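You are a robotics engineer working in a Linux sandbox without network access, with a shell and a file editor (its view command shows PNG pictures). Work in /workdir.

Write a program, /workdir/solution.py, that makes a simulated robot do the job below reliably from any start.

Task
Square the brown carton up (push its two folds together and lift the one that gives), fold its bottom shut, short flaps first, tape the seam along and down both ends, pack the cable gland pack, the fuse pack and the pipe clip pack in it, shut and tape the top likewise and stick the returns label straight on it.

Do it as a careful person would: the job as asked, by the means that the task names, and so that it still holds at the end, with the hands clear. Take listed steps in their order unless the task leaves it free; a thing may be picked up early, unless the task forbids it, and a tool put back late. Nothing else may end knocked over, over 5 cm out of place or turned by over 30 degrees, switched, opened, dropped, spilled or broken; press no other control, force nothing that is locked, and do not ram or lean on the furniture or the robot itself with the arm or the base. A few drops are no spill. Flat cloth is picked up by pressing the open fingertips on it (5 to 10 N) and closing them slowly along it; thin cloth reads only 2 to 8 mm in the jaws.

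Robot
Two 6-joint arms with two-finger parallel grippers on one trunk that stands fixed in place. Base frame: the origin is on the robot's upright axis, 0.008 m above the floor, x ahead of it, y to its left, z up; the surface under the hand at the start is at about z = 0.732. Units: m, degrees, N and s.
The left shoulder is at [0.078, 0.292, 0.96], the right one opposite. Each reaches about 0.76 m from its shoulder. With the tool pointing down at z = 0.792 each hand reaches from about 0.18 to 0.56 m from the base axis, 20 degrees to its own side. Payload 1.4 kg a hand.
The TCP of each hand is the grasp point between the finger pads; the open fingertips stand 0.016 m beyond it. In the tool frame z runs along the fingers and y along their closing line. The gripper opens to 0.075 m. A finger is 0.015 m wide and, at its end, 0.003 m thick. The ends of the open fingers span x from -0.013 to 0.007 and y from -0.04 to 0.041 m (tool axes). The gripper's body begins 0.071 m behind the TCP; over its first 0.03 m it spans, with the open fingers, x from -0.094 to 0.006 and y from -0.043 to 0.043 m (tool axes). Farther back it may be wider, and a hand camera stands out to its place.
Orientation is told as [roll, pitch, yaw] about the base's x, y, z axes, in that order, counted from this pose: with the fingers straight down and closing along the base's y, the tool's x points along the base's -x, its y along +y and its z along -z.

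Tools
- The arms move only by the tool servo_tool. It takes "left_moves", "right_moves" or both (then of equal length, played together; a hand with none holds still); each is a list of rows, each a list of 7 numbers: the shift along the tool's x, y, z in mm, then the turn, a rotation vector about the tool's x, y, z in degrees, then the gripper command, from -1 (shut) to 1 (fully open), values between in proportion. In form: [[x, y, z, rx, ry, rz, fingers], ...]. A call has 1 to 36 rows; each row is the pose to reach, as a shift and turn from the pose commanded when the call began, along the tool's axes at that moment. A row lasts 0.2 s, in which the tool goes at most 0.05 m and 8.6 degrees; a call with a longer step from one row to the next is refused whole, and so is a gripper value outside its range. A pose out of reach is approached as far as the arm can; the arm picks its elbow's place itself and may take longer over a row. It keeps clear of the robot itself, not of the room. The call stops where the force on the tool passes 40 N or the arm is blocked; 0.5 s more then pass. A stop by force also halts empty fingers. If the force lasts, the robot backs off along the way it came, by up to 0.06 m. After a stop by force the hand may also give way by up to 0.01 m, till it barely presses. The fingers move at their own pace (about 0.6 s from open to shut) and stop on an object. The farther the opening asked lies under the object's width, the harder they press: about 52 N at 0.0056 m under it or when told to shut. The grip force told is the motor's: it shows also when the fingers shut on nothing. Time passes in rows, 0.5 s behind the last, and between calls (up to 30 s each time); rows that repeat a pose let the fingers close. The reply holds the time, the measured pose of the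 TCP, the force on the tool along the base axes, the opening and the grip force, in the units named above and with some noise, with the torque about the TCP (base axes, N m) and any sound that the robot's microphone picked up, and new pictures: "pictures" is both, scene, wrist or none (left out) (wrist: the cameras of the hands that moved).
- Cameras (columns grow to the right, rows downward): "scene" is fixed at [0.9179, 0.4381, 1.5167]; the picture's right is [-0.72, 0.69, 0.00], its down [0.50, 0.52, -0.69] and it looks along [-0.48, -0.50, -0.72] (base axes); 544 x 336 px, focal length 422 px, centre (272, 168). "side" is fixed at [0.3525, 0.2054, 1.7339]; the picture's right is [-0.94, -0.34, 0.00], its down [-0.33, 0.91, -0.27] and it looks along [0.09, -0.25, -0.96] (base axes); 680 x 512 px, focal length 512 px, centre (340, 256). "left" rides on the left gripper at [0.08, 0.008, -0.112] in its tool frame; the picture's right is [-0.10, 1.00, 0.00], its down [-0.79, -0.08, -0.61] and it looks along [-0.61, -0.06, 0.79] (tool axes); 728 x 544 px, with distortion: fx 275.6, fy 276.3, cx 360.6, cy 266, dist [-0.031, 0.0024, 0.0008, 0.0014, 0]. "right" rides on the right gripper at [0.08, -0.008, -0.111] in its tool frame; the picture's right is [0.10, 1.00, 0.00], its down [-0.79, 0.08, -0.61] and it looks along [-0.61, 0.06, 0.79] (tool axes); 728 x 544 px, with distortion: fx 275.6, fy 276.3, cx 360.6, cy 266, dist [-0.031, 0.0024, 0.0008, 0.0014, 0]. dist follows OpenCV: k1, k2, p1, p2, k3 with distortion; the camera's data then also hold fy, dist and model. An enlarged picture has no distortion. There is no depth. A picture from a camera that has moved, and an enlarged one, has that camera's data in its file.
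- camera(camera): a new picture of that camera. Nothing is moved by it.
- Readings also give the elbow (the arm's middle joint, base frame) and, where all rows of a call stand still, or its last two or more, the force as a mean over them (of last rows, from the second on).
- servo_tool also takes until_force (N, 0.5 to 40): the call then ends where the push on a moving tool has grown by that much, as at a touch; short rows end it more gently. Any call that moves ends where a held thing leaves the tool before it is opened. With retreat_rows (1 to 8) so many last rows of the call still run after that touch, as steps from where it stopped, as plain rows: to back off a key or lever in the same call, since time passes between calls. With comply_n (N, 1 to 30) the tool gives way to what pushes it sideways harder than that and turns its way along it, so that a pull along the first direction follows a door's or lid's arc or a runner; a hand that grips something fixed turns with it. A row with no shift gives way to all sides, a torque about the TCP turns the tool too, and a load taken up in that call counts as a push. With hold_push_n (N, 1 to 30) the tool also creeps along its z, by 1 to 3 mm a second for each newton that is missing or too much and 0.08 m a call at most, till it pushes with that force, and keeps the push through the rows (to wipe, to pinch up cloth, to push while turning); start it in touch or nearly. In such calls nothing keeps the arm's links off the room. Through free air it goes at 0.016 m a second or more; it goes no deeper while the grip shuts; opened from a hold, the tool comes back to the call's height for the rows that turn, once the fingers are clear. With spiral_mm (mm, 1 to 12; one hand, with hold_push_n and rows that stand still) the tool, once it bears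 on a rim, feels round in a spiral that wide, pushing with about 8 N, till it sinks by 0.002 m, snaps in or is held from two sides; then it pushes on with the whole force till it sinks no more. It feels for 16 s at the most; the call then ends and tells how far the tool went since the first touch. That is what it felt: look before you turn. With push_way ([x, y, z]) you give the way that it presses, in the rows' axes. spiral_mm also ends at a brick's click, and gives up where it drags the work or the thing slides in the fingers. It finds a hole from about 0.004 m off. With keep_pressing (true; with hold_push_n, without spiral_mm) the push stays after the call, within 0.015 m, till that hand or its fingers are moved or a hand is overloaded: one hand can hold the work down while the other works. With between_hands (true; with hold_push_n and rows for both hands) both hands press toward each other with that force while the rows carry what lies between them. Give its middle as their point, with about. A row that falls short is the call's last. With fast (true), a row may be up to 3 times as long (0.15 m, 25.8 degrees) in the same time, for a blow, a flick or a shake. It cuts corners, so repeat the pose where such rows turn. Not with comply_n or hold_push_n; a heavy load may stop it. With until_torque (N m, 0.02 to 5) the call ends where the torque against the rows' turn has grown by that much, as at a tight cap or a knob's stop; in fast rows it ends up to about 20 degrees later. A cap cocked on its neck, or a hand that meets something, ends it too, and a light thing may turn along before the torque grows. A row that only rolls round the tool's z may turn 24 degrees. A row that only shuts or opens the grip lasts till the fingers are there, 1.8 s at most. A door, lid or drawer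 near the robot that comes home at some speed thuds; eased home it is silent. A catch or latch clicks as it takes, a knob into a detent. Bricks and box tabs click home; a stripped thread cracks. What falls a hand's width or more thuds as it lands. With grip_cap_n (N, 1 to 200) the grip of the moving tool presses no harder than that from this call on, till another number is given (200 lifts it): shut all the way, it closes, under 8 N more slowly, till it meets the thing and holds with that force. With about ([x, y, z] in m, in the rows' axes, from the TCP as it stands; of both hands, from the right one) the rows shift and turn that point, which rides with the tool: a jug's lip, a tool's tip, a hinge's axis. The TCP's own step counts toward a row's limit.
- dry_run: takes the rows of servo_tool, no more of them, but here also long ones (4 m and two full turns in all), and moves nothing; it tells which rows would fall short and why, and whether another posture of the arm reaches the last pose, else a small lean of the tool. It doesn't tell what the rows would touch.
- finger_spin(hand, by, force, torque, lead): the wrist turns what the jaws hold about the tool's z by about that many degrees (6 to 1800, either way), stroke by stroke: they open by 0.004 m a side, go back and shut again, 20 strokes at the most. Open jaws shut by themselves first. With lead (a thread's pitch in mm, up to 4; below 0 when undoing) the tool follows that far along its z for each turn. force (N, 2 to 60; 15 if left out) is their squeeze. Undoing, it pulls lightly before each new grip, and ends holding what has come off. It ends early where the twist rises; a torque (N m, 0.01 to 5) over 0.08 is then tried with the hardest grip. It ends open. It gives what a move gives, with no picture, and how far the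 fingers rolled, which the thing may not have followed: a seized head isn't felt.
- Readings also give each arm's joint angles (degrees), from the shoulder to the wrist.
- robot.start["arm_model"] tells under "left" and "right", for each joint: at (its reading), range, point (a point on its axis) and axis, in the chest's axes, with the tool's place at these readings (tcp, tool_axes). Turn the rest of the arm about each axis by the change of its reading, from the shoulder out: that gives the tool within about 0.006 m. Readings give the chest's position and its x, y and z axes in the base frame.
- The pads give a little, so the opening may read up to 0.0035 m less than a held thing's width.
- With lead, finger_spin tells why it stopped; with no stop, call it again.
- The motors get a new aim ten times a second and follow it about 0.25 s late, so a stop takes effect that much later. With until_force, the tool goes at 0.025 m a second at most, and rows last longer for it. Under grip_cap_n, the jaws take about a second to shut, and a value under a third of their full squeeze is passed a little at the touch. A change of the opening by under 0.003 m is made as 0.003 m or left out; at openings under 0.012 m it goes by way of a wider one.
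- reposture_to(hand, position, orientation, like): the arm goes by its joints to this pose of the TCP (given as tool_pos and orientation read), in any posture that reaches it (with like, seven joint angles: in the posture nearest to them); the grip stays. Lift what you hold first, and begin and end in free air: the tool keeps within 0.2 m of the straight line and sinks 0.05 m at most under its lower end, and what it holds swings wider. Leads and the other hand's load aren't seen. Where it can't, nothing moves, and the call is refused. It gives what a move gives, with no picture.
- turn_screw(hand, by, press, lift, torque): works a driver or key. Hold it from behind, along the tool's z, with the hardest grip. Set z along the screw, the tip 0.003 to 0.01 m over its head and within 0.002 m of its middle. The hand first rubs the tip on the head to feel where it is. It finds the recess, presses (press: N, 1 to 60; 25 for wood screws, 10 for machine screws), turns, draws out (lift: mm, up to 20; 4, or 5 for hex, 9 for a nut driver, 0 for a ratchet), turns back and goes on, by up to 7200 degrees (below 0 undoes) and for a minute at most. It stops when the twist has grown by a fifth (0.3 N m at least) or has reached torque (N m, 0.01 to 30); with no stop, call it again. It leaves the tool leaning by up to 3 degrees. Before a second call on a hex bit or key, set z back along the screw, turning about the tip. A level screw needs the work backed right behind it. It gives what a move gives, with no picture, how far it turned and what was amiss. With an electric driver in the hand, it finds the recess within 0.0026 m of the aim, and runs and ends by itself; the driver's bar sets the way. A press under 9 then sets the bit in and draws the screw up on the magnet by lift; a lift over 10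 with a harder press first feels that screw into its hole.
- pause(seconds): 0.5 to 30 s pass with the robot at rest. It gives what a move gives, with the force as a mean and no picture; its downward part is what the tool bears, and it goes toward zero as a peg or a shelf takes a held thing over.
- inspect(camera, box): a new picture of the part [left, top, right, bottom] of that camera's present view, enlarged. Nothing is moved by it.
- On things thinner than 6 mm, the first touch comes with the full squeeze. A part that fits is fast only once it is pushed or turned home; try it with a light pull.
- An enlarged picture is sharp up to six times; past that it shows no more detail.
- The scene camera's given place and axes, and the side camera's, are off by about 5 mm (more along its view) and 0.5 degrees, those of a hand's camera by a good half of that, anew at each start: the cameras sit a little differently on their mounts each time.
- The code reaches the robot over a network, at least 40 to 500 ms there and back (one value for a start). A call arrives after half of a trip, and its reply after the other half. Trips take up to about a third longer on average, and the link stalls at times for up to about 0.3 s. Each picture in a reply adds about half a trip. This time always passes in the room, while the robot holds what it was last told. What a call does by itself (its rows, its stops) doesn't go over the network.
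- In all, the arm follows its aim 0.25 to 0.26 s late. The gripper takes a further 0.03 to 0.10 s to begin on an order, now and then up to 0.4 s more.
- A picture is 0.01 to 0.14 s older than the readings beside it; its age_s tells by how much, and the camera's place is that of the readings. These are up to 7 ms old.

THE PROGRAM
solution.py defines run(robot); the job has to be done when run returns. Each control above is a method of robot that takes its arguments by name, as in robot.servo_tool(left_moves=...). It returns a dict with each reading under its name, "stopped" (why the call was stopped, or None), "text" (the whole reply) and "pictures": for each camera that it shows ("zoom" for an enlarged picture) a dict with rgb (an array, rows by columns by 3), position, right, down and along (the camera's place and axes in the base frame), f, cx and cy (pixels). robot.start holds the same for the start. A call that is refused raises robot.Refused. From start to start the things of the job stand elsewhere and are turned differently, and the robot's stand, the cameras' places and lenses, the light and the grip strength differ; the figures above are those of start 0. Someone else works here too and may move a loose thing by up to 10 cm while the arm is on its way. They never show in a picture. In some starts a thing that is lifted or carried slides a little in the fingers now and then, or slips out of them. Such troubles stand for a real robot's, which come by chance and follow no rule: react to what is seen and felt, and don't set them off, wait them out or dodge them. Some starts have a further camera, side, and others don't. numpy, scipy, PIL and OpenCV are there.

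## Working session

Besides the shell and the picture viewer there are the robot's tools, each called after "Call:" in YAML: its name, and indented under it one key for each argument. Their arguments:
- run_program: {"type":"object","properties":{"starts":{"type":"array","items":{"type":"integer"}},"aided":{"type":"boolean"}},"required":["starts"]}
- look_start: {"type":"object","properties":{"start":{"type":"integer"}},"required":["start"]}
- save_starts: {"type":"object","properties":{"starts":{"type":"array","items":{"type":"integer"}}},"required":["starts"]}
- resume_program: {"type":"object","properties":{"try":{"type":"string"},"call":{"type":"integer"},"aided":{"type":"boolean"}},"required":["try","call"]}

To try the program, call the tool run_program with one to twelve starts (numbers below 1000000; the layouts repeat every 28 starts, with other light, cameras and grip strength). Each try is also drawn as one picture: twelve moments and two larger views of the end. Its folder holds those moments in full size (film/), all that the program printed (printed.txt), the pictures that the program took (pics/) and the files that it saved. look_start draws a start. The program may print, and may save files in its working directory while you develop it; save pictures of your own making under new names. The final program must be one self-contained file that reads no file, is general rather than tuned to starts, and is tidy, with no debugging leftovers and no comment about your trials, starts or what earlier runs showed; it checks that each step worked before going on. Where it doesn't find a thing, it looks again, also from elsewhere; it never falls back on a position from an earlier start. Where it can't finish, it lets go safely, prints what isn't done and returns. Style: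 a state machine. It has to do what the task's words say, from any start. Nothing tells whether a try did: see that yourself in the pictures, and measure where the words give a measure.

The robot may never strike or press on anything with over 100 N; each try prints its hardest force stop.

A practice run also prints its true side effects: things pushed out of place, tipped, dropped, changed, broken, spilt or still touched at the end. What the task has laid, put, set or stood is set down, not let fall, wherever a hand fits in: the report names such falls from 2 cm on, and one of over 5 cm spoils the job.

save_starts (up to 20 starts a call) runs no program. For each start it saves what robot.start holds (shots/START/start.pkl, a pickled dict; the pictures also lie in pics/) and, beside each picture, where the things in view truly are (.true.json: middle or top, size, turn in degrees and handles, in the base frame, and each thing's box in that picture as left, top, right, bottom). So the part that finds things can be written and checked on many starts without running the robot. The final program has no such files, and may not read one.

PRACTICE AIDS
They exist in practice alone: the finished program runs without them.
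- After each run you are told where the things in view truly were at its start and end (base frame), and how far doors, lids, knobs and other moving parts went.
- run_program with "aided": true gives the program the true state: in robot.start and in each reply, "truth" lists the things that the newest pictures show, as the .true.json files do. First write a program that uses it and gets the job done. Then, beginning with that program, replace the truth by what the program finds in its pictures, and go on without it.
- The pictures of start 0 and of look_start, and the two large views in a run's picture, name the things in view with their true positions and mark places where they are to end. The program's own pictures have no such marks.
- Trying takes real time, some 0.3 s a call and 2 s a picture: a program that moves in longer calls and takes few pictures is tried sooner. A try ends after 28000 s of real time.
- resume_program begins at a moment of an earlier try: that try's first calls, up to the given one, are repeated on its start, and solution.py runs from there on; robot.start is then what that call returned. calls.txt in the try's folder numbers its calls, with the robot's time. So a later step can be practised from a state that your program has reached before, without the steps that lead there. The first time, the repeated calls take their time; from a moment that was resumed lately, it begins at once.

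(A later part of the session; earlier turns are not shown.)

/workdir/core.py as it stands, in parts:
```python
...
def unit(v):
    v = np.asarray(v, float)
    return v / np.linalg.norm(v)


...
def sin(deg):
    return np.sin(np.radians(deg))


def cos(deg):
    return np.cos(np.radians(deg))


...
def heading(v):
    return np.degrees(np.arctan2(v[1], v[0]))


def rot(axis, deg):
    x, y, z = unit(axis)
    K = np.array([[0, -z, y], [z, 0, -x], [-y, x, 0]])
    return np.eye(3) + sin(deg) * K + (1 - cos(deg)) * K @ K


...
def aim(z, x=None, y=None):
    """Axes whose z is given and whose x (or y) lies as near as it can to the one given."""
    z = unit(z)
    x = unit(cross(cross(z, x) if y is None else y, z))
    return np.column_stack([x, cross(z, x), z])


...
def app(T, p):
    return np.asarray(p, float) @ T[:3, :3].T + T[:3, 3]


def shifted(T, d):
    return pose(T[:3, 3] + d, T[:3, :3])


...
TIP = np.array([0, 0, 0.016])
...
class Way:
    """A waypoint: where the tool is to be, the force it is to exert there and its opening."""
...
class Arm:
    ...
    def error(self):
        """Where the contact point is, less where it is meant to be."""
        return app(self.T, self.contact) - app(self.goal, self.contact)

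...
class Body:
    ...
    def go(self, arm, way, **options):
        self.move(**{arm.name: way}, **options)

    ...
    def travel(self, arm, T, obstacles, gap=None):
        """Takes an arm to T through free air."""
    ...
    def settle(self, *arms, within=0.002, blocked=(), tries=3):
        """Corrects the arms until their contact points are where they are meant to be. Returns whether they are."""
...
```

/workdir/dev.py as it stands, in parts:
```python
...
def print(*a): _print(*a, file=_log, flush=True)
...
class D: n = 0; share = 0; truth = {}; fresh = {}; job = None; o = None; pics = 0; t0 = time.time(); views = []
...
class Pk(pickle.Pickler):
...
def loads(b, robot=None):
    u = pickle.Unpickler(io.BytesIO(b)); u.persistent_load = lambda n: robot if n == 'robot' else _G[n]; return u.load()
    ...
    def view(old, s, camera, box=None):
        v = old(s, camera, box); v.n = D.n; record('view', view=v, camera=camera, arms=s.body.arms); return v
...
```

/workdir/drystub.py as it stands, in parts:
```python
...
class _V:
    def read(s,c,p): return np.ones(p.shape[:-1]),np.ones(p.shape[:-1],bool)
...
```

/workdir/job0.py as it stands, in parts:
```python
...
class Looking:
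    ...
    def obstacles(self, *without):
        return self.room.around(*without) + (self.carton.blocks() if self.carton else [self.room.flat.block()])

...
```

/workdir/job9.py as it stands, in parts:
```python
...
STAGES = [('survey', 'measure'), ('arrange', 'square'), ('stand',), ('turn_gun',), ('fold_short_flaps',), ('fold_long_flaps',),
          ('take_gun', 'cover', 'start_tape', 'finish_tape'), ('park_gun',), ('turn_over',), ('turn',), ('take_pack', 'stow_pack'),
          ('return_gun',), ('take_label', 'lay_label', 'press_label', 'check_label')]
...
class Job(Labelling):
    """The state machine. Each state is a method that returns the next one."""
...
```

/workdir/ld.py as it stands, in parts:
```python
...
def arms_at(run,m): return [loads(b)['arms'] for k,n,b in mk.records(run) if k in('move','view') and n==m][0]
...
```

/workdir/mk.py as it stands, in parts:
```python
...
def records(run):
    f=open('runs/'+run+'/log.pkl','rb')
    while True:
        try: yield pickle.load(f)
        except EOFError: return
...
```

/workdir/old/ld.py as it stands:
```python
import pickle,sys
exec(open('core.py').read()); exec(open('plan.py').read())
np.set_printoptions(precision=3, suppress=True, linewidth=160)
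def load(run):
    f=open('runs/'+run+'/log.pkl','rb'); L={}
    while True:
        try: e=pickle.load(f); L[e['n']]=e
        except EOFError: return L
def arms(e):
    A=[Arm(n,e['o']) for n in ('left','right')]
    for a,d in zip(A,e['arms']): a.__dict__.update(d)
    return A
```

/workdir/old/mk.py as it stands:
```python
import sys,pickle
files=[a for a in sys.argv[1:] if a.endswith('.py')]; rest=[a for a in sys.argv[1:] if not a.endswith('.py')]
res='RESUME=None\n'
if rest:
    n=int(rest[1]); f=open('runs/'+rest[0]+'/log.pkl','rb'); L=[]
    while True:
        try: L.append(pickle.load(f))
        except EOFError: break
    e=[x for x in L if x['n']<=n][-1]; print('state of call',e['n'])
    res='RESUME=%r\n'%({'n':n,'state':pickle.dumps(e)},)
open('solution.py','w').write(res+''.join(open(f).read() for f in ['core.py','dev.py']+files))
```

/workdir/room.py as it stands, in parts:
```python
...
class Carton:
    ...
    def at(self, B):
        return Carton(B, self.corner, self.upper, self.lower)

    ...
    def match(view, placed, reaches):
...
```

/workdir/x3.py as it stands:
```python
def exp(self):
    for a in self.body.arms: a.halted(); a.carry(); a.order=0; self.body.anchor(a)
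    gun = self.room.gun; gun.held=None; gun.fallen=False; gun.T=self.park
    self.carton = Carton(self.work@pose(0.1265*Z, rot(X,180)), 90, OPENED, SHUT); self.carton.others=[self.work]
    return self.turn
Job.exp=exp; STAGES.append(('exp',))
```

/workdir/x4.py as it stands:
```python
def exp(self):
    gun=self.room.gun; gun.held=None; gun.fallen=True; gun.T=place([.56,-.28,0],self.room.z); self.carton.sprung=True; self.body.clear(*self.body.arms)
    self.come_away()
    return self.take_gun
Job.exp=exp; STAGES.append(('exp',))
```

Call:
resume_program:
  try: "158_start447"
  call: 113
  aided: true

```text
start 447: the program ran to its end; ended at 189 s after 13 calls; force stops 3, the hardest at 59 N; side effects: packing bench is still touched; picture: runs/160_start447/film.png
truly, at the start (base frame, m): brown carton middle [0.542, -0.238, 0.747], turned -95.0 degrees; cable gland pack middle [0.532, -0.008, 0.765], turned -179.0 degrees; brown carton inside top [0.498, -0.233, 0.824], turned -95.0 degrees; fuse pack middle [0.696, 0.016, 0.755], turned 58.0 degrees; pipe clip pack middle [0.721, 0.153, 0.764], turned 104.0 degrees; returns label middle [0.78, -0.043, 0.82], turned -106.0 degrees; brown carton front bottom flap middle [0.454, -0.229, 0.747], turned to 0.0 degrees (shut 90.0, open 0.0); brown carton left bottom flap middle [0.461, -0.194, 0.754], turned to 0.0 degrees (shut 90.0, open 0.0); brown carton back bottom flap middle [0.439, -0.378, 0.756], turned to 0.0 degrees (shut 90.0, open 0.0); brown carton left wall middle [0.545, -0.203, 0.754], turned to 2.0 degrees (shut 90.0, open 0.0); brown carton back wall middle [0.528, -0.387, 0.756], turned to 178.0 degrees (shut 90.0, open 0.0); brown carton right wall middle [0.524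, -0.422, 0.75], turned to 2.0 degrees (shut 90.0, open 0.0); brown carton left top flap middle [0.63, -0.211, 0.754], turned to 0.0 degrees (shut 90.0, open 0.0); brown carton front top flap middle [0.631, -0.246, 0.747], turned to 0.0 degrees (shut 90.0, open 0.0); brown carton back top flap middle [0.616, -0.395, 0.756], turned to 0.0 degrees (shut 90.0, open 0.0)
truly, at the end (base frame, m): cable gland pack middle [0.619, 0.274, 0.765], turned -150.0 degrees; brown carton inside top [0.498, -0.233, 0.824], turned -95.0 degrees; fuse pack middle [0.691, 0.018, 0.755], turned 58.0 degrees; pipe clip pack middle [0.54, 0.178, 0.764], turned 165.0 degrees; returns label middle [0.78, -0.043, 0.82], turned -106.0 degrees; label feeder middle [0.805, -0.05, 0.783], turned -106.0 degrees; brown carton left top flap middle [0.63, -0.211, 0.754], turned to 0.0 degrees (shut 90.0, open 0.0); brown carton left wall middle [0.545, -0.203, 0.754], turned to 2.0 degrees (shut 90.0, open 0.0); brown carton front top flap middle [0.631, -0.246, 0.747], turned to 0.0 degrees (shut 90.0, open 0.0); brown carton left bottom flap middle [0.461, -0.194, 0.754], turned to 0.0 degrees (shut 90.0, open 0.0); brown carton back bottom flap middle [0.439, -0.378, 0.756], turned to 0.0 degrees (shut 90.0, open 0.0); brown carton front bottom flap middle [0.454, -0.229, 0.747], turned to 0.0 degrees (shut 90.0, open 0.0); brown carton back wall middle [0.528, -0.387, 0.756], turned to 178.0 degrees (shut 90.0, open 0.0); brown carton right wall middle [0.524, -0.422, 0.75], turned to 2.0 degrees (shut 90.0, open 0.0); blue tape gun middle [0.486, -0.641, 0.774], turned -6.0 degrees; brown carton back top flap middle [0.616, -0.395, 0.756], turned to 0.0 degrees (shut 90.0, open 0.0)
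truly, parts that move: brown carton front bottom flap turns from 90 (shut) to 0 (open) degrees: 0 at the start, 0 to 0 on the way, 0 at the end; brown carton left bottom flap turns from 90 (shut) to 0 (open) degrees: 0 at the start, 0 to 0 on the way, 0 at the end; brown carton back bottom flap turns from 90 (shut) to 0 (open) degrees: 0 at the start, 0 to 0 on the way, 0 at the end; brown carton left wall turns from 90 (shut) to 0 (open) degrees: 2 at the start, 2 to 2 on the way, 2 at the end; brown carton back wall turns from 90 (shut) to 0 (open) degrees: 178 at the start, 178 to 178 on the way, 178 at the end; brown carton right wall turns from 90 (shut) to 0 (open) degrees: 2 at the start, 2 to 2 on the way, 2 at the end; brown carton left top flap turns from 90 (shut) to 0 (open) degrees: 0 at the start, 0 to 0 on the way, 0 at the end; brown carton front top flap turns from 90 (shut) to 0 (open) degrees: 0 at the start, 0 to 0 on the way, 0 at the end
```

```bash
cd /workdir && cat runs/160_start447/log.txt | cut -c1-170; python3 - <<'E'
import glob,mt
mt.mt(sorted(glob.glob('runs/160_start447/pics/*.png'))[-6:],w=480,cols=3)
E
```

```text
= 113 probe 0s wall 2 
!STOP 117 stopped in row 3 (left hand): the force on the tool passed its limit at 59 N (the readings are from after the stop); the commanded pose is now the mea
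back an arm has been stopped
back [0.648 0.037 0.741] 0.0
!STOP 119 stopped in row 5 (left hand): the force on the tool passed its limit at 48 N (the readings are from after the stop); the commanded pose is now the mea
up an arm has been stopped
up [0.648 0.037 0.742] 0.0
  121 probe l 657,36,754 e 9,-1,12 F 2,-1,-2 g 30 # wall 2  
open [0.657 0.036 0.754] 0.0295
!STOP 122 stopped in row 6 (left hand): the force on the tool passed its limit at 44 N (the readings are from after the stop); the commanded pose is now the mea
up an arm has been stopped
up [0.658 0.037 0.754] 0.0295
Not done: square the carton, fold the bottom, tape the bottom, pack the cable gland pack, pack the fuse pack, pack the pipe clip pack, fold the top, tape the top, put the
= end 126 8s wall 2 
```

View /workdir/v/m.png

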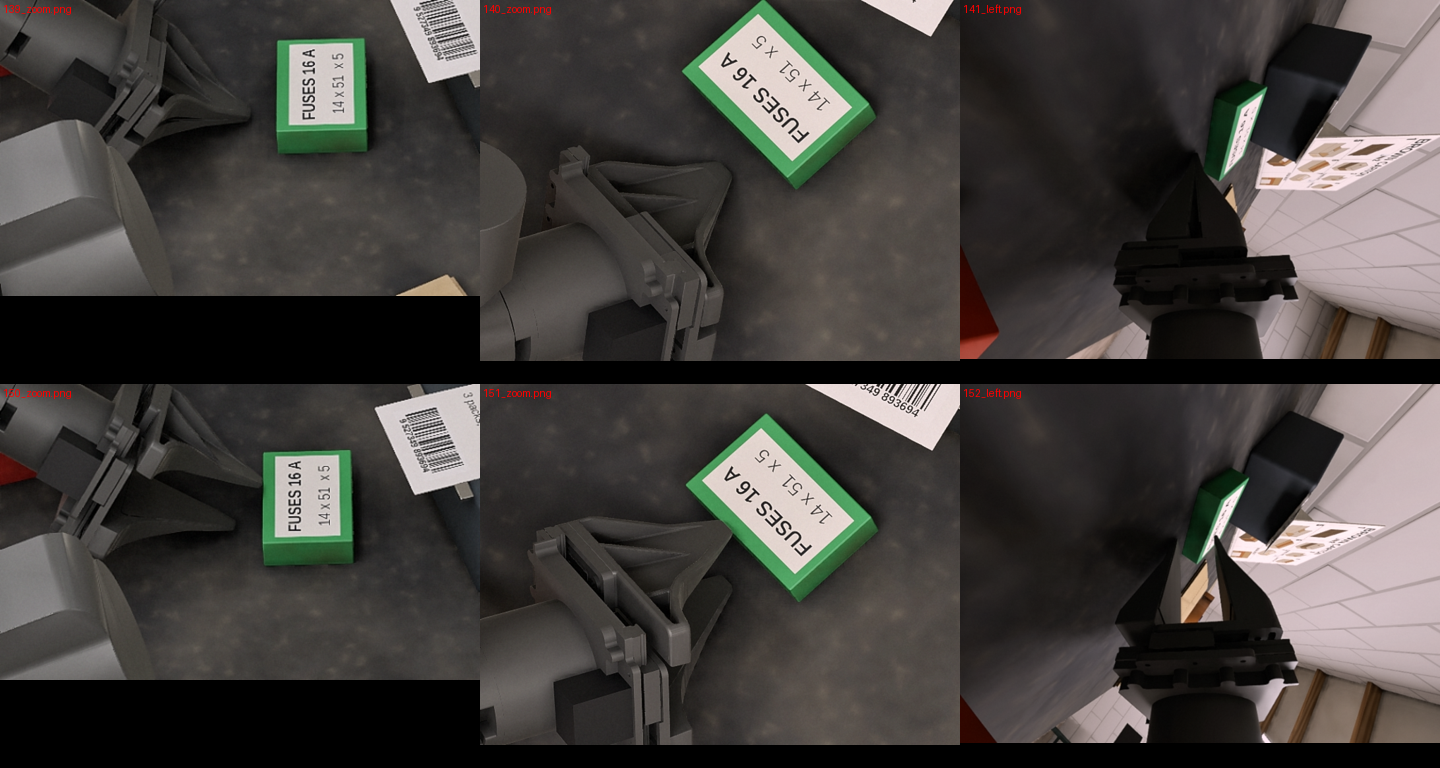

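```bash
cd /workdir && for f in runs/1[0-5]?_start*/log.txt; do grep -A7 -B1 " slide [lr] [^|]*$" $f | grep -E "slide|^~" | cut -c1-75 | sed "s|^|${f:5:12} |"; done | grep -v "15[78]_start4[14]" | head -40; sed -n 160,170p room.py
```

```text
119_start27/   77 slide l 694,18,758 e -3,1,-7 F 2,-1,-7 g 0 # wall 2  
119_start27/   78 slide l 538,138,742 e -19,7,-23 F -6,4,-0 g 0 # wall 2  
119_start27/   79 slide l 535,138,778 e -3,-1,-4 F -4,2,4 g 0 # wall 2  
119_start27/ ~ 83 fuse pack True 3 share 1.00 ('691,20', 57) ('690,21,760', 57.0)
119_start27/   92 slide l 688,24,757 e -3,4,-7 F 4,-2,-8 g 0 # wall 2  @535,-312,756 y-9
119_start27/   93 slide l 533,141,742 e -18,7,-23 F -7,4,1 g 0 # wall 2  @535,-312,756 y
119_start27/   94 slide l 533,142,778 e -0,1,-4 F -2,1,2 g 0 # wall 2  @535,-312,756 y-9
119_start27/ ~ 99 fuse pack True 4 share 0.83 ('686,24', 56) ('686,24,760', 56.0)
129_start78/   242 slide r 558,-258,792 e -4,2,-1 F 1,-1,-12 g 0 # wall 87 bbf=52 fbf=53
129_start78/   243 slide r 603,-469,786 e -3,-34,-8 F 0,-3,-8 g 0 # wall 87 bbf=52 lbf=8
129_start78/   244 slide r 603,-468,824 e -0,1,-2 F -1,0,2 g 0 # wall 87 bbf=52 lbf=89 r
129_start78/ ~ 246 tape gun False 1 share 0.29 False ('611,-400,767', -143.0) 0,0,100 0
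129_start78/ ~ 248 tape gun False 2 share 0.29 False ('611,-400,767', -143.0) 0,0,100 0
129_start78/ ~ 250 tape gun True 3 share 0.51 ('577,-426', -143) ('611,-400,767', -143.0
129_start78/   297 slide r 675,-414,788 e -4,-1,-6 F 2,-0,-12 g 0 # wall 87 bbf=52 lbf=8
129_start78/   298 slide r 489,-441,788 e -12,-2,-5 F -5,-1,-10 g 0 # wall 87 bbf=52 fbf
129_start78/   299 slide r 487,-438,826 e -2,3,-2 F -1,-0,2 g 0 # wall 87 bbf=52 fbf=53 
129_start78/ ~ 301 tape gun False 1 share 0.51 False ('549,-455,767', 120.0) 0,0,100 0
129_start78/ ~ 303 tape gun False 2 share 0.51 False ('549,-455,767', 120.0) 0,0,100 0
129_start78/ ~ 305 tape gun True 3 share 0.57 ('522,-422', 121) ('549,-455,767', 120.0) 
129_start78/   459 slide r 565,-486,791 e -6,6,-9 F 1,-1,-11 g 0 # wall 87 bbf=52 lbf=89
129_start78/   460 slide r 398,-438,792 e -40,9,-8 F -4,2,-12 g 0 # wall 87 bbf=52 fbf=5
129_start78/   461 slide r 396,-437,829 e -2,1,-3 F -0,0,2 g 0 # wall 87 bbf=52 fbf=53 l
129_start78/ ~ 463 tape gun False 1 share 0.55 False ('449,-476,767', 151.0) 0,0,-100 18
129_start78/ ~ 465 tape gun False 2 share 0.55 False ('449,-476,767', 151.0) 0,0,-100 18
129_start78/ ~ 467 tape gun True 3 share 0.24 ('416,-458', 151) ('449,-476,767', 151.0) 
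130_start78/   435 slide r 692,-429,789 e -2,-1,-4 F 2,-0,-12 g 0 # wall 88 fbf=53 lbf=8
130_start78/   436 slide r 506,-444,789 e -10,1,-5 F -6,-1,-10 g 0 # wall 88 bbf=52 fbf=
130_start78/   437 slide r 506,-442,830 e 0,2,1 F -1,-0,2 g 0 # wall 88 bbf=52 fbf=53 rb
130_start78/ ~ 439 tape gun False 1 share 0.74 False ('560,-461,767', 117.0) 0,0,100 0
130_start78/ ~ 441 tape gun False 2 share 0.74 False ('560,-461,767', 117.0) 0,0,100 0
130_start78/ ~ 443 tape gun True 3 share 0.72 ('533,-427', 117) ('560,-461,767', 117.0) 
130_start78/   532 slide r 723,-330,787 e -5,-1,-7 F 2,0,-11 g 0 # wall 88 bbf=52 fbf=53
130_start78/   533 slide r 614,-495,789 e -5,-23,-5 F -5,-3,-8 g 0 # wall 88 lbf=89 rbf=
130_start78/   534 slide r 614,-490,829 e 0,5,-0 F -2,-1,2 g 0 # wall 88 fbf=53 lbf=89 r
130_start78/ ~ 536 tape gun False 1 share 0.43 False ('668,-463,767', 172.0) 0,0,100 0
130_start78/ ~ 538 tape gun False 2 share 0.43 False ('668,-463,767', 172.0) 0,0,100 0
130_start78/ ~ 540 tape gun True 3 share 0.27 ('633,-460', 171) ('668,-463,767', 172.0) 
130_start78/   542 slide r 631,-467,790 e -2,2,-3 F 1,-0,-11 g 0 # wall 88 fbf=53 lbf=89
130_start78/   543 slide r 442,-455,790 e -11,5,-4 F -6,-0,-10 g 0 # wall 88 bbf=52 fbf=
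                    + [(x, -0.02, 0.029, 0.018) for x in (-0.08, -0.11, -0.14, -0.17)]), 0.022, 0.05, 200, 0.009)


def pack_load(size):
    radius = size[2] / 2
    balls = [(x, y, radius, radius) for x in np.linspace(-1, 1, 4) * (size[0] / 2 - 0.7 * radius)
             for y in np.array([-1, 1]) * (size[1] / 2 - 0.7 * radius)]
    return Load(1.0, radius * Z, radius * Z, np.array(balls), size[1], OPEN, 25, 0.012)


class Room:
```

```bash
cd /workdir && cat > x5.py <<'E'
exec(open('ld.py').read())
for run,ns in (('157_start419',(87,88,121,148,149)),('158_start447',(79,80,110)),('119_start27',(77,92))):
    for n in ns:
        a=arms_at(run,n)[0]; x,y,z=-a.T[2,:3]; print(run,n,'pitch %.0f roll %.0f'%(np.degrees(np.arctan2(x,z)),np.degrees(np.arctan2(y,z))),a.q.round())
E
python3 x5.py; grep -n -i "roll" x2.py x3.py x4.py t*.py g*.py | head -5
```

```text
157_start419 87 pitch -10 roll -59 [  15.   87.   34.    0.   83. -100.]
157_start419 88 pitch -11 roll -59 [  11.   52.  114.  -45.   80. -102.]
157_start419 121 pitch 12 roll -48 [ 28.  76.  51.   5.  92. -78.]
157_start419 148 pitch 1 roll -42 [ 27.  72.  50.  16.  87. -92.]
157_start419 149 pitch 1 roll -39 [ 30.  40. 120. -19.  90. -89.]
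158_start447 79 pitch 1 roll -39 [ 16.  71.  51.  20.  90. -89.]
158_start447 80 pitch 1 roll -38 [ 23.  37. 117. -12.  94. -83.]
158_start447 110 pitch 10 roll -48 [ 25.  72.  57.   3.  79. -90.]
119_start27 77 pitch 19 roll 48 [22. 73. 54.  4. 98. 79.]
119_start27 92 pitch 19 roll 47 [22. 71. 58.  3. 97. 79.]
t2.py:4:    """A plan to roll the fallen gun toward its plate: from its hub onto its edge, or from an edge until it tips over."""
t2.py:9:    lowest = (np.vstack([disc(0.053, (0, 0.009, z)) for z in (0.005, 0.053)] + [disc(0.012, ROLLER * [1, 1, 0])]) @ leaning[2]).min()
t2.py:14:sub('step3.py','plan_raise','plan_roll')
t2.py:29:sub('job9.py','''            if thing.T[2, 2] < -0.5:''','''            if thing is self.room.gun:''','plan_raise','plan_roll')
t2.py:31:sub('room.py','ROLL, FLIPPED = disc(0.046, (0, 0.009, 0.029)), turned(pose(), HANDLE.mean(0), X, 180)','ROLL = disc(0.046, (0, 0.009, 0.029))','[pose(), FLIPPED]','[pose(), turned(pose(), HANDLE.mean(0), X, 180)]')
```

```bash
cd /workdir && cat > x1.py <<'E'
def probe(s):
    b,a,p=s.body,s.left,s.room.packs[2]
    def true():
        s.eyes.view('side'); return np.array(D.truth['fuse pack']['centre'])
    for pitch,roll in ((-10,50),(0,50),(-20,50),(10,50),(-10,60),(0,60),(0,40),(10,40),(20,40),(20,30),(28,30),(28,20),(10,30),(-10,70),(5,50)):
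        c=true(); top=np.r_[c[:2],s.room.z+0.02]; out=unit((c-[0.06,0.3,0])*[1,1,0])
        d=unit([np.tan(np.radians(pitch)),-np.tan(np.radians(roll)),1]); tilt=np.degrees(np.arccos(d[2]))
        R0=aim(sin(tilt)*out-cos(tilt)*Z,x=-Z); R=R0@rot(Z,-heading(d))
        T=at(top,R)[0]
        try:
            b.travel(a,shifted(T,0.03*Z),s.obstacles(),0); b.settle(a)
            b.go(a,[T,Way(T,-6*Z)],speed=0.05)
            b.go(a,Way(shifted(T,-0.012*out),-6*(Z+0.75*out)),speed=0.04)
            e=shifted(a.goal,a.error()); m=(app(a.T,TIP)-top)@-out
            b.go(a,[Way(e,-4*Z),e,shifted(e,0.04*Z)],speed=0.1)
            print('#',pitch,roll,'finger %.0f pack %.0f'%(1000*m,1000*(true()-c)@-out))
        except Setback as e: print('#',pitch,roll,e)
Job.probe=probe
STAGES.append(('probe',))
E
python3 mk.py 158_start447 arrange as=probe at=106 x1.py; grep -n "D.truth" dev.py | head -4
```

```text
resume 158_start447 52
18:            if name in ('camera', 'inspect'): D.fresh = {t['name']: t for t in o.get('truth') or []}; D.truth.update(D.fresh); D.o = o
38:def record(kind, **k): pickle.dump((kind, D.n, dumps(dict(k, truth=D.truth, fresh=list(D.fresh)))), _pk); _pk.flush()
48:        D.fresh = {t['name']: t for t in o.get('truth') or []}; D.truth.update(D.fresh); D.o = o
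74:        if len(views) < 9: t = D.truth.get(s.name.replace('tape', 'blue tape').replace('carton', 'brown carton')); print('~', D.n, s.name, r, len(views), 'share %.2f' % D.share, r and (fmt(s.T[:2, 3], 1000), round(heading(s.T[:, 0]))), t and (fmt(t['centre'], 1000), t['yaw']), *([fmt(s.T[2, :3], 100), t and t['tilt']] if s.fallen else []))
```

Call:
resume_program:
  try: "158_start447"
  call: 106
  aided: true

```text
start 447: the program ran to its end; ended at 285 s after 112 calls; force stops 0; side effects: none; picture: runs/161_start447/film.png
truly, at the start (base frame, m): brown carton middle [0.542, -0.238, 0.747], turned -95.0 degrees; cable gland pack middle [0.532, -0.008, 0.765], turned -179.0 degrees; brown carton inside top [0.498, -0.233, 0.824], turned -95.0 degrees; fuse pack middle [0.696, 0.016, 0.755], turned 58.0 degrees; pipe clip pack middle [0.721, 0.153, 0.764], turned 104.0 degrees; returns label middle [0.78, -0.043, 0.82], turned -106.0 degrees; brown carton front bottom flap middle [0.454, -0.229, 0.747], turned to 0.0 degrees (shut 90.0, open 0.0); brown carton left bottom flap middle [0.461, -0.194, 0.754], turned to 0.0 degrees (shut 90.0, open 0.0); brown carton back bottom flap middle [0.439, -0.378, 0.756], turned to 0.0 degrees (shut 90.0, open 0.0); brown carton left wall middle [0.545, -0.203, 0.754], turned to 2.0 degrees (shut 90.0, open 0.0); brown carton back wall middle [0.528, -0.387, 0.756], turned to 178.0 degrees (shut 90.0, open 0.0); brown carton right wall middle [0.524, -0.422, 0.75], turned to 2.0 degrees (shut 90.0, open 0.0); brown carton left top flap middle [0.63, -0.211, 0.754], turned to 0.0 degrees (shut 90.0, open 0.0); brown carton front top flap middle [0.631, -0.246, 0.747], turned to 0.0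 degrees (shut 90.0, open 0.0); brown carton back top flap middle [0.616, -0.395, 0.756], turned to 0.0 degrees (shut 90.0, open 0.0)
truly, at the end (base frame, m): brown carton middle [0.542, -0.238, 0.747], turned -95.0 degrees; cable gland pack middle [0.619, 0.274, 0.765], turned -150.0 degrees; brown carton inside top [0.498, -0.233, 0.824], turned -95.0 degrees; fuse pack middle [0.565, 0.093, 0.755], turned 57.0 degrees; pipe clip pack middle [0.54, 0.178, 0.764], turned 165.0 degrees; returns label middle [0.78, -0.043, 0.82], turned -106.0 degrees; brown carton left wall middle [0.545, -0.203, 0.754], turned to 2.0 degrees (shut 90.0, open 0.0); brown carton left bottom flap middle [0.461, -0.194, 0.754], turned to 0.0 degrees (shut 90.0, open 0.0); label feeder middle [0.805, -0.05, 0.783], turned -106.0 degrees; brown carton back bottom flap middle [0.439, -0.378, 0.756], turned to 0.0 degrees (shut 90.0, open 0.0); brown carton left top flap middle [0.63, -0.211, 0.754], turned to 0.0 degrees (shut 90.0, open 0.0); brown carton front bottom flap middle [0.454, -0.229, 0.747], turned to 0.0 degrees (shut 90.0, open 0.0); brown carton front top flap middle [0.631, -0.246, 0.747], turned to 0.0 degrees (shut 90.0, open 0.0); brown carton back wall middle [0.528, -0.387, 0.756], turned to 178.0 degrees (shut 90.0, open 0.0); brown carton right wall middle [0.524, -0.422, 0.75], turned to 2.0 degrees (shut 90.0, open 0.0); blue tape gun middle [0.486, -0.641, 0.774], turned -6.0 degrees
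truly, parts that move: brown carton front bottom flap turns from 90 (shut) to 0 (open) degrees: 0 at the start, 0 to 0 on the way, 0 at the end; brown carton left bottom flap turns from 90 (shut) to 0 (open) degrees: 0 at the start, 0 to 0 on the way, 0 at the end; brown carton back bottom flap turns from 90 (shut) to 0 (open) degrees: 0 at the start, 0 to 0 on the way, 0 at the end; brown carton left wall turns from 90 (shut) to 0 (open) degrees: 2 at the start, 2 to 2 on the way, 2 at the end; brown carton back wall turns from 90 (shut) to 0 (open) degrees: 178 at the start, 178 to 178 on the way, 178 at the end; brown carton right wall turns from 90 (shut) to 0 (open) degrees: 2 at the start, 2 to 2 on the way, 2 at the end; brown carton left top flap turns from 90 (shut) to 0 (open) degrees: 0 at the start, 0 to 0 on the way, 0 at the end; brown carton front top flap turns from 90 (shut) to 0 (open) degrees: 0 at the start, 0 to 0 on the way, 0 at the end
```

```bash
cd /workdir && grep -v "^  [0-9]" runs/161_start447/log.txt | cut -c1-170
```

```text
= 106 probe 87s wall 2  @535,-312,752 y-95 t0
# -10 50 finger 16 pack 2
# 0 50 finger 21 pack 3
# -20 50 finger 17 pack 2
# 10 50 finger 18 pack 1
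# -10 60 finger 17 pack 10
# 0 60 finger 18 pack 11
# 0 40 finger 22 pack 15
# 10 40 finger 20 pack 15
# 20 40 finger 18 pack 12
# 20 30 finger 24 pack 16
# 28 30 finger 23 pack 17
# 28 20 finger 24 pack 19
# 10 30 finger 23 pack 15
# -10 70 finger 17 pack 9
# 5 50 finger 21 pack 3
Not done: square the carton, fold the bottom, tape the bottom, pack the cable gland pack, pack the fuse pack, pack the pipe clip pack, fold the top, tape the top, put the
= end 218 170s wall 2  @535,-312,752 y-95 t0
```

```bash
cd /workdir && grep -n "gripping(" *.py | grep -v "^solution\|^t[0-9]\|^x[0-9]\|^p1\|^g[0-9]" | cut -c1-150; cat > x5.py <<'E'
exec(open('ld.py').read())
import re
for f in sorted(glob.glob('runs/1[345]?_start*/log.txt')):
    L=open(f).read().split('\n'); run=f.split('/')[1]
    if not L[0].startswith('= 0'): continue
    groups=[]; prev=False
    for l in L:
        m=re.match(r'\s+(\d+) lead',l)
        if m:
            if not prev: groups.append([[],False])
            groups[-1][0].append(int(m[1]))
        if 'slipped from between' in l and groups: groups[-1][1]=True
        if not l.startswith('!'): prev=bool(m)
    want={g[0][k] for g in groups for k in (2,4,5) if len(g[0])>k}
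    A={n:loads(b)['arms'] for k,n,b in mk.records(run) if k=='move' and n in want}
    for ns,slip in groups:
        o=[]
        for k in (2,5):
            if len(ns)<=k: continue
            arms=A[ns[k]]; ax=unit(app(arms[1].goal,TIP)-app(arms[0].goal,TIP))
            for a in arms:
                x,y,z=a.sign*ax@a.T[:3,:3]; o.append('%.0f/%.0f'%(np.degrees(np.arctan2(x,z)),np.degrees(np.arctan2(y,z))))
        print(run[:3],run[9:],'SLIP' if slip else '',*o,end='; ')
E
python3 x5.py
```

```text
job1.py:84:        R, off = gripping(-Z, 70)
plan.py:84:def gripping(toward, within):
step1.py:162:    R, off = gripping(-Z, 61)
step1.py:179:        R, off = gripping(arm.sign * (first + last)[:3, 0], 68)
step1.py:197:            R, off = gripping(push, 61)
step1.py:220:            (R, off), stroke = gripping(unit(-Z - 0.3 * push), 50), [(0.004, 0.025), (0.004, -0.006), (0.055, -0.013), (0.055, 0.025)]
step2.py:77:        R, off = gripping(-flap_frame(B, side, 55)[:3, 0], 55)
step3.py:65:    R, off = gripping(-Z, 51)
134 82  -15/15 28/-52 -19/3 25/-38; 134 83 SLIP -1/-23 2/49 -5/-23 5/54; 134 83 SLIP; 134 83 SLIP; 134 84  -20/12 31/50 -21/-1 16/40; 134 85  -8/19 23/-61 -18/7 26/-46; 134 88  -17/13 29/-54 -18/-2 25/-38; 134 88  -13/-25 27/47 -13/-26 25/46; 134 89  -20/14 33/52 -20/-1 16/40; 134 92  -16/18 33/52 -21/6 16/40; 134 94  -18/-5 22/-64 -9/-19 25/-50; 137 101  -20/17 37/54 -20/-1 16/40; 137 102  -10/23 34/53 -18/10 15/40; 137 104  -20/15 33/52 -21/-0 16/41; 137 106  -16/20 33/52 -20/5 16/40; 137 98  -20/14 33/52 -20/-1 16/40; 144 100 SLIP -15/20 35/52 -20/4 15/40; 144 100  -22/-4 28/47 -20/-4 25/46; 144 103  -15/20 35/53 -19/5 16/41; 144 105 SLIP -20/14 32/51 -15/-1 18/35; 144 105  -16/-30 22/46 -19/-31 25/46; 144 107  -16/19 35/53 -20/5 16/41; 144 108  -9/24 37/54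 -18/10 16/40; 144 95  -8/24 37/54 -17/10 16/40; 144 96  -16/18 32/51 -21/5 16/41; 144 97  -19/11 31/50 -24/-1 16/40; 148 410  -9/23 35/53 -18/10 16/41; 148 411  -9/34 34/52 -20/25 16/40; 148 416 SLIP -6/21 29/-56 -16/6 25/-37; 148 416  -10/-26 29/49 0/-22 16/40; 157 418  -13/17 29/-55 -17/1 25/-38; 157 419 SLIP -7/-11 46/41 27/-12 8/24; 157 420  -15/22 38/54 -19/5 16/40; 157 421  -15/21 35/61 -19/5 10/48; 157 422 SLIP -18/14 34/53 -19/-2 18/35; 157 422  -17/-26 32/41 -13/-24 26/37; 157 423  -16/19 34/52 -19/4 16/40; 157 424  -7/20 29/-55 -15/6 25/-38; 157 425  -20/17 37/55 -20/-1 16/40; 158 426  -8/33 24/-60 -10/19 26/-46; 158 427  -15/21 36/53 -20/5 16/40; 158 428  -15/20 36/53 -20/5 16/40; 158 429  -20/17 36/54 -21/-1 15/40; 158 430  -11/22 33/51 -18/10 16/40; 158 431  -17/14 29/-55 -16/-3 25/-38; 158 431  -12/-25 26/47 -12/-25 26/46; 158 432 SLIP -8/35 35/53 -15/20 18/36; 158 432  -18/-27 33/41 -13/-24 27/37; 
```

```bash
cd /workdir && for r in 158_start432 157_start422 144_start105 144_start100 148_start416 158_start430; do echo $r; grep " lead " runs/$r/log.txt | sed -n 3,7p | cut -c1-105; done; grep -n "def turn" -A22 job4.py job3.py | grep -A30 "def turn_over" | cut -d- -f3-
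```

```text
158_start432
  358 lead l 303,-28,854 e 1,-1,0 F 4,-4,0 g 0 | r 478,-176,857 e -1,2,-2 F -5,4,0 g 0 # wall 88 bbf=90 f
  359 lead l 304,-29,861 e 2,-2,4 F 2,-1,3 g 0 | r 480,-177,862 e 0,1,-1 F -6,4,1 g 0 # wall 88 bbf=90 fb
  360 lead l 345,11,862 e -5,-6,5 F 4,-5,0 g 0 | r 481,-175,861 e 3,1,-2 F -5,5,1 g 0 # wall 88 bbf=90 fb
  361 lead l 362,-3,960 e 11,-20,38 F 0,-1,1 g 0 | r 458,-156,932 e -20,21,4 F -0,-1,2 g 0 # wall 88 bbf=
  362 lead l 349,16,965 e -1,-1,0 F -2,2,2 g 0 | r 475,-175,939 e -3,2,3 F 0,-1,0 g 0 # wall 88 bbf=90 fb
157_start422
  363 lead l 313,-34,858 e 0,-2,-1 F 6,-6,-1 g 0 | r 486,-185,865 e -3,0,0 F -5,5,0 g 0 # wall 88 bbf=90 
  364 lead l 314,-36,864 e 1,-3,1 F 5,-5,0 g 0 | r 486,-186,866 e -2,-0,-2 F -6,5,1 g 0 # wall 88 bbf=90 
  365 lead l 360,1,868 e -1,-6,6 F 4,-6,0 g 0 | r 490,-186,869 e 2,0,1 F -5,6,1 g 0 # wall 88 bbf=90 fbf=
  366 lead l 366,-14,960 e 5,-20,34 F -1,0,1 g 0 | r 469,-166,939 e -19,21,7 F -0,0,2 g 0 # wall 88 bbf=9
  367 lead l 360,5,967 e -1,-2,1 F -2,2,1 g 0 | r 486,-183,951 e -2,3,7 F 0,-0,-0 g 0 # wall 88 bbf=90 fb
144_start105
  377 lead l 331,-29,855 e 1,-2,-0 F 5,-5,-1 g 0 | r 500,-185,858 e -1,0,-3 F -5,4,0 g 0 # wall 87 bbf=90
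  378 lead l 332,-31,863 e 2,-3,5 F 4,-3,1 g 0 | r 502,-185,859 e 0,-0,-5 F -6,4,1 g 0 # wall 87 bbf=90 f
  379 lead l 361,7,866 e -0,-5,8 F 1,-2,2 g 0 | r 487,-182,860 e -1,-0,-5 F -4,6,1 g 0 # wall 87 bbf=90 f
  380 lead l 371,-3,959 e 10,-14,36 F 0,-1,0 g 0 | r 469,-161,934 e -19,21,5 F -0,-0,2 g 0 # wall 87 bbf=
  381 lead l 340,37,923 e -5,0,0 F -3,4,3 g 0 | r 502,-206,929 e -2,1,0 F -0,-1,0 g 0 # wall 87 bbf=90 fb
144_start100
  346 lead l 315,-54,864 e 2,-3,3 F 6,-6,-1 g 0 | r 484,-201,862 e -5,2,-4 F -4,4,0 g 0 # wall 88 bbf=90 
  347 lead l 316,-55,873 e 3,-4,9 F 5,-5,0 g 0 | r 486,-201,867 e -3,1,-2 F -5,4,1 g 0 # wall 88 bbf=90 f
  348 lead l 362,-11,878 e 1,-8,14 F 2,-3,1 g 0 | r 486,-198,865 e -2,-1,-4 F -3,6,1 g 0 # wall 88 bbf=90
  349 lead l 345,20,866 e -0,-2,2 F -3,4,3 g 0 | r 504,-223,870 e -0,-1,1 F 0,0,-1 g 0 # wall 88 bbf=90 f
  366 lead l 350,-14,860 e 1,1,-1 F 1,-3,-2 g 0 | r 486,-205,865 e 1,-2,-0 F 0,1,-1 g 0 # wall 88 bbf=90 
148_start416
  375 lead l 323,-42,865 e 3,-2,2 F 5,-5,-1 g 0 | r 495,-190,856 e -2,0,1 F -5,5,1 g 0 # wall 88 bbf=90 f
  376 lead l 324,-42,872 e 3,-2,6 F 5,-4,1 g 0 | r 495,-190,858 e -2,1,-1 F -5,4,1 g 0 # wall 88 bbf=90 f
  377 lead l 365,2,871 e -1,-5,5 F 1,-2,3 g 0 | r 488,-190,858 e -1,1,-1 F -4,5,1 g 0 # wall 88 bbf=90 fb
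  378 lead l 369,4,943 e 3,-3,12 F 4,-6,-1 g 0 | r 488,-190,923 e -1,1,0 F -3,6,1 g 0 # wall 88 bbf=90 fb
  379 lead l 402,0,906 e 7,-24,44 F -1,2,0 g 0 | r 505,-155,855 e -12,18,0 F 0,1,0 g 0 # wall 87 bbf=90 f
158_start430
  350 lead l 315,-45,860 e -0,-1,-1 F 6,-5,-1 g 0 | r 485,-198,864 e -2,2,-2 F -5,5,-0 g 0 # wall 88 bbf=
  351 lead l 316,-46,866 e 0,-3,3 F 4,-4,0 g 0 | r 486,-198,868 e -1,2,-1 F -5,4,1 g 0 # wall 88 bbf=90 f
  352 lead l 357,-9,874 e 1,-6,11 F 2,-4,1 g 0 | r 486,-196,865 e 3,0,-4 F -4,6,1 g 0 # wall 88 bbf=90 fb
  353 lead l 357,-6,935 e 1,-3,7 F 3,-5,-0 g 0 | r 483,-196,931 e 0,1,-3 F -4,6,1 g 0 # wall 88 bbf=90 fb
  354 lead l 385,11,864 e 0,-3,4 F 3,-5,0 g 0 | r 514,-176,870 e 2,2,5 F -3,6,0 g 0 # wall 88 bbf=90 fbf=
job4.py:6:    def turn_over(self):
        """From here on the carton's frame points to its top."""
        self.carton = Carton(self.carton.B @ pose(R=rot(X, 180)), 180 - self.carton.corner, OPENED, SHUT)
        return self.turn

job4.py:11:    def turn(self):
        """Lifted off its middle, the carton swings round by a quarter turn. If it has slipped, it may have rolled onto any side."""
        there = self.work @ ON_ITS_SIDE
        if self.carton.others:
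            below = place(spot_of(there), self.room.z)
            self.carton.B, self.carton.others = there, [B for y in (-0.02, 0.12) for B in self.carton.postures(below @ pose(y * Y))]
            self.look_at(self.left, app(there, -0.11 * X), (0.36, 0.43))
            self.locate()
        distance, angle = apart(self.carton.B, there)
        if self.carton.B[2, 2] > 0.5 or distance < 0.035 and angle < 12:
            return self.stand
        self.lift_by_walls(PIVOT, 0.187 if angle > 60 else 0.135, there)
        return self.turn

    def take_pack(self):
        arm, room = self.left, self.room
        pack = next((pack for pack in room.packs if 'pack the ' + pack.name not in self.done), None)
        if pack is None:
            return self.fold_short_flaps
        self.centre()
        try:
            plan_packing(arm, room, pack, self.carton)
        except Setback:

job3.py:6:    def turn_gun(self):
        """The wrist cannot take the gun in the working hold as it lies, so it is first laid down turned."""
```

```bash
cd /workdir && sed -i 's/for pitch,roll in (.*):$/for pitch,roll in ((35,52),(28,55),(25,46),(28,50),(0,56),(0,53),(0,46),(0,43),(16,40),(16,43),(16,46),(33,41),(26,37),(-20,43),(-30,50),(-30,40),(22,62)):/' x1.py; python3 mk.py 158_start447 arrange as=probe at=106 x1.py
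```

```text
resume 158_start447 52
```

Call:
resume_program:
  try: "158_start447"
  call: 106
  aided: true

```text
start 447: the program ran to its end; ended at 287 s after 122 calls; force stops 0; side effects: none; picture: runs/162_start447/film.png
truly, at the start (base frame, m): brown carton middle [0.542, -0.238, 0.747], turned -95.0 degrees; cable gland pack middle [0.532, -0.008, 0.765], turned -179.0 degrees; brown carton inside top [0.498, -0.233, 0.824], turned -95.0 degrees; fuse pack middle [0.696, 0.016, 0.755], turned 58.0 degrees; pipe clip pack middle [0.721, 0.153, 0.764], turned 104.0 degrees; returns label middle [0.78, -0.043, 0.82], turned -106.0 degrees; brown carton front bottom flap middle [0.454, -0.229, 0.747], turned to 0.0 degrees (shut 90.0, open 0.0); brown carton left bottom flap middle [0.461, -0.194, 0.754], turned to 0.0 degrees (shut 90.0, open 0.0); brown carton back bottom flap middle [0.439, -0.378, 0.756], turned to 0.0 degrees (shut 90.0, open 0.0); brown carton left wall middle [0.545, -0.203, 0.754], turned to 2.0 degrees (shut 90.0, open 0.0); brown carton back wall middle [0.528, -0.387, 0.756], turned to 178.0 degrees (shut 90.0, open 0.0); brown carton right wall middle [0.524, -0.422, 0.75], turned to 2.0 degrees (shut 90.0, open 0.0); brown carton left top flap middle [0.63, -0.211, 0.754], turned to 0.0 degrees (shut 90.0, open 0.0); brown carton front top flap middle [0.631, -0.246, 0.747], turned to 0.0 degrees (shut 90.0, open 0.0); brown carton back top flap middle [0.616, -0.395, 0.756], turned to 0.0 degrees (shut 90.0, open 0.0)
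truly, at the end (base frame, m): brown carton middle [0.542, -0.238, 0.747], turned -95.0 degrees; cable gland pack middle [0.619, 0.274, 0.765], turned -150.0 degrees; brown carton inside top [0.498, -0.233, 0.824], turned -95.0 degrees; fuse pack middle [0.575, 0.089, 0.755], turned 59.0 degrees; pipe clip pack middle [0.54, 0.178, 0.764], turned 165.0 degrees; returns label middle [0.78, -0.043, 0.82], turned -106.0 degrees; label feeder middle [0.805, -0.05, 0.783], turned -106.0 degrees; brown carton left wall middle [0.545, -0.203, 0.754], turned to 2.0 degrees (shut 90.0, open 0.0); brown carton left bottom flap middle [0.461, -0.194, 0.754], turned to 0.0 degrees (shut 90.0, open 0.0); brown carton left top flap middle [0.63, -0.211, 0.754], turned to 0.0 degrees (shut 90.0, open 0.0); brown carton back bottom flap middle [0.439, -0.378, 0.756], turned to 0.0 degrees (shut 90.0, open 0.0); brown carton front bottom flap middle [0.454, -0.229, 0.747], turned to 0.0 degrees (shut 90.0, open 0.0); brown carton front top flap middle [0.631, -0.246, 0.747], turned to 0.0 degrees (shut 90.0, open 0.0); brown carton back wall middle [0.528, -0.387, 0.756], turned to 178.0 degrees (shut 90.0, open 0.0); brown carton right wall middle [0.524, -0.422, 0.75], turned to 2.0 degrees (shut 90.0, open 0.0); blue tape gun middle [0.486, -0.641, 0.774], turned -6.0 degrees
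truly, parts that move: brown carton front bottom flap turns from 90 (shut) to 0 (open) degrees: 0 at the start, 0 to 0 on the way, 0 at the end; brown carton left bottom flap turns from 90 (shut) to 0 (open) degrees: 0 at the start, 0 to 0 on the way, 0 at the end; brown carton back bottom flap turns from 90 (shut) to 0 (open) degrees: 0 at the start, 0 to 0 on the way, 0 at the end; brown carton left wall turns from 90 (shut) to 0 (open) degrees: 2 at the start, 2 to 2 on the way, 2 at the end; brown carton back wall turns from 90 (shut) to 0 (open) degrees: 178 at the start, 178 to 178 on the way, 178 at the end; brown carton right wall turns from 90 (shut) to 0 (open) degrees: 2 at the start, 2 to 2 on the way, 2 at the end; brown carton left top flap turns from 90 (shut) to 0 (open) degrees: 0 at the start, 0 to 0 on the way, 0 at the end; brown carton front top flap turns from 90 (shut) to 0 (open) degrees: 0 at the start, 0 to 0 on the way, 0 at the end
```

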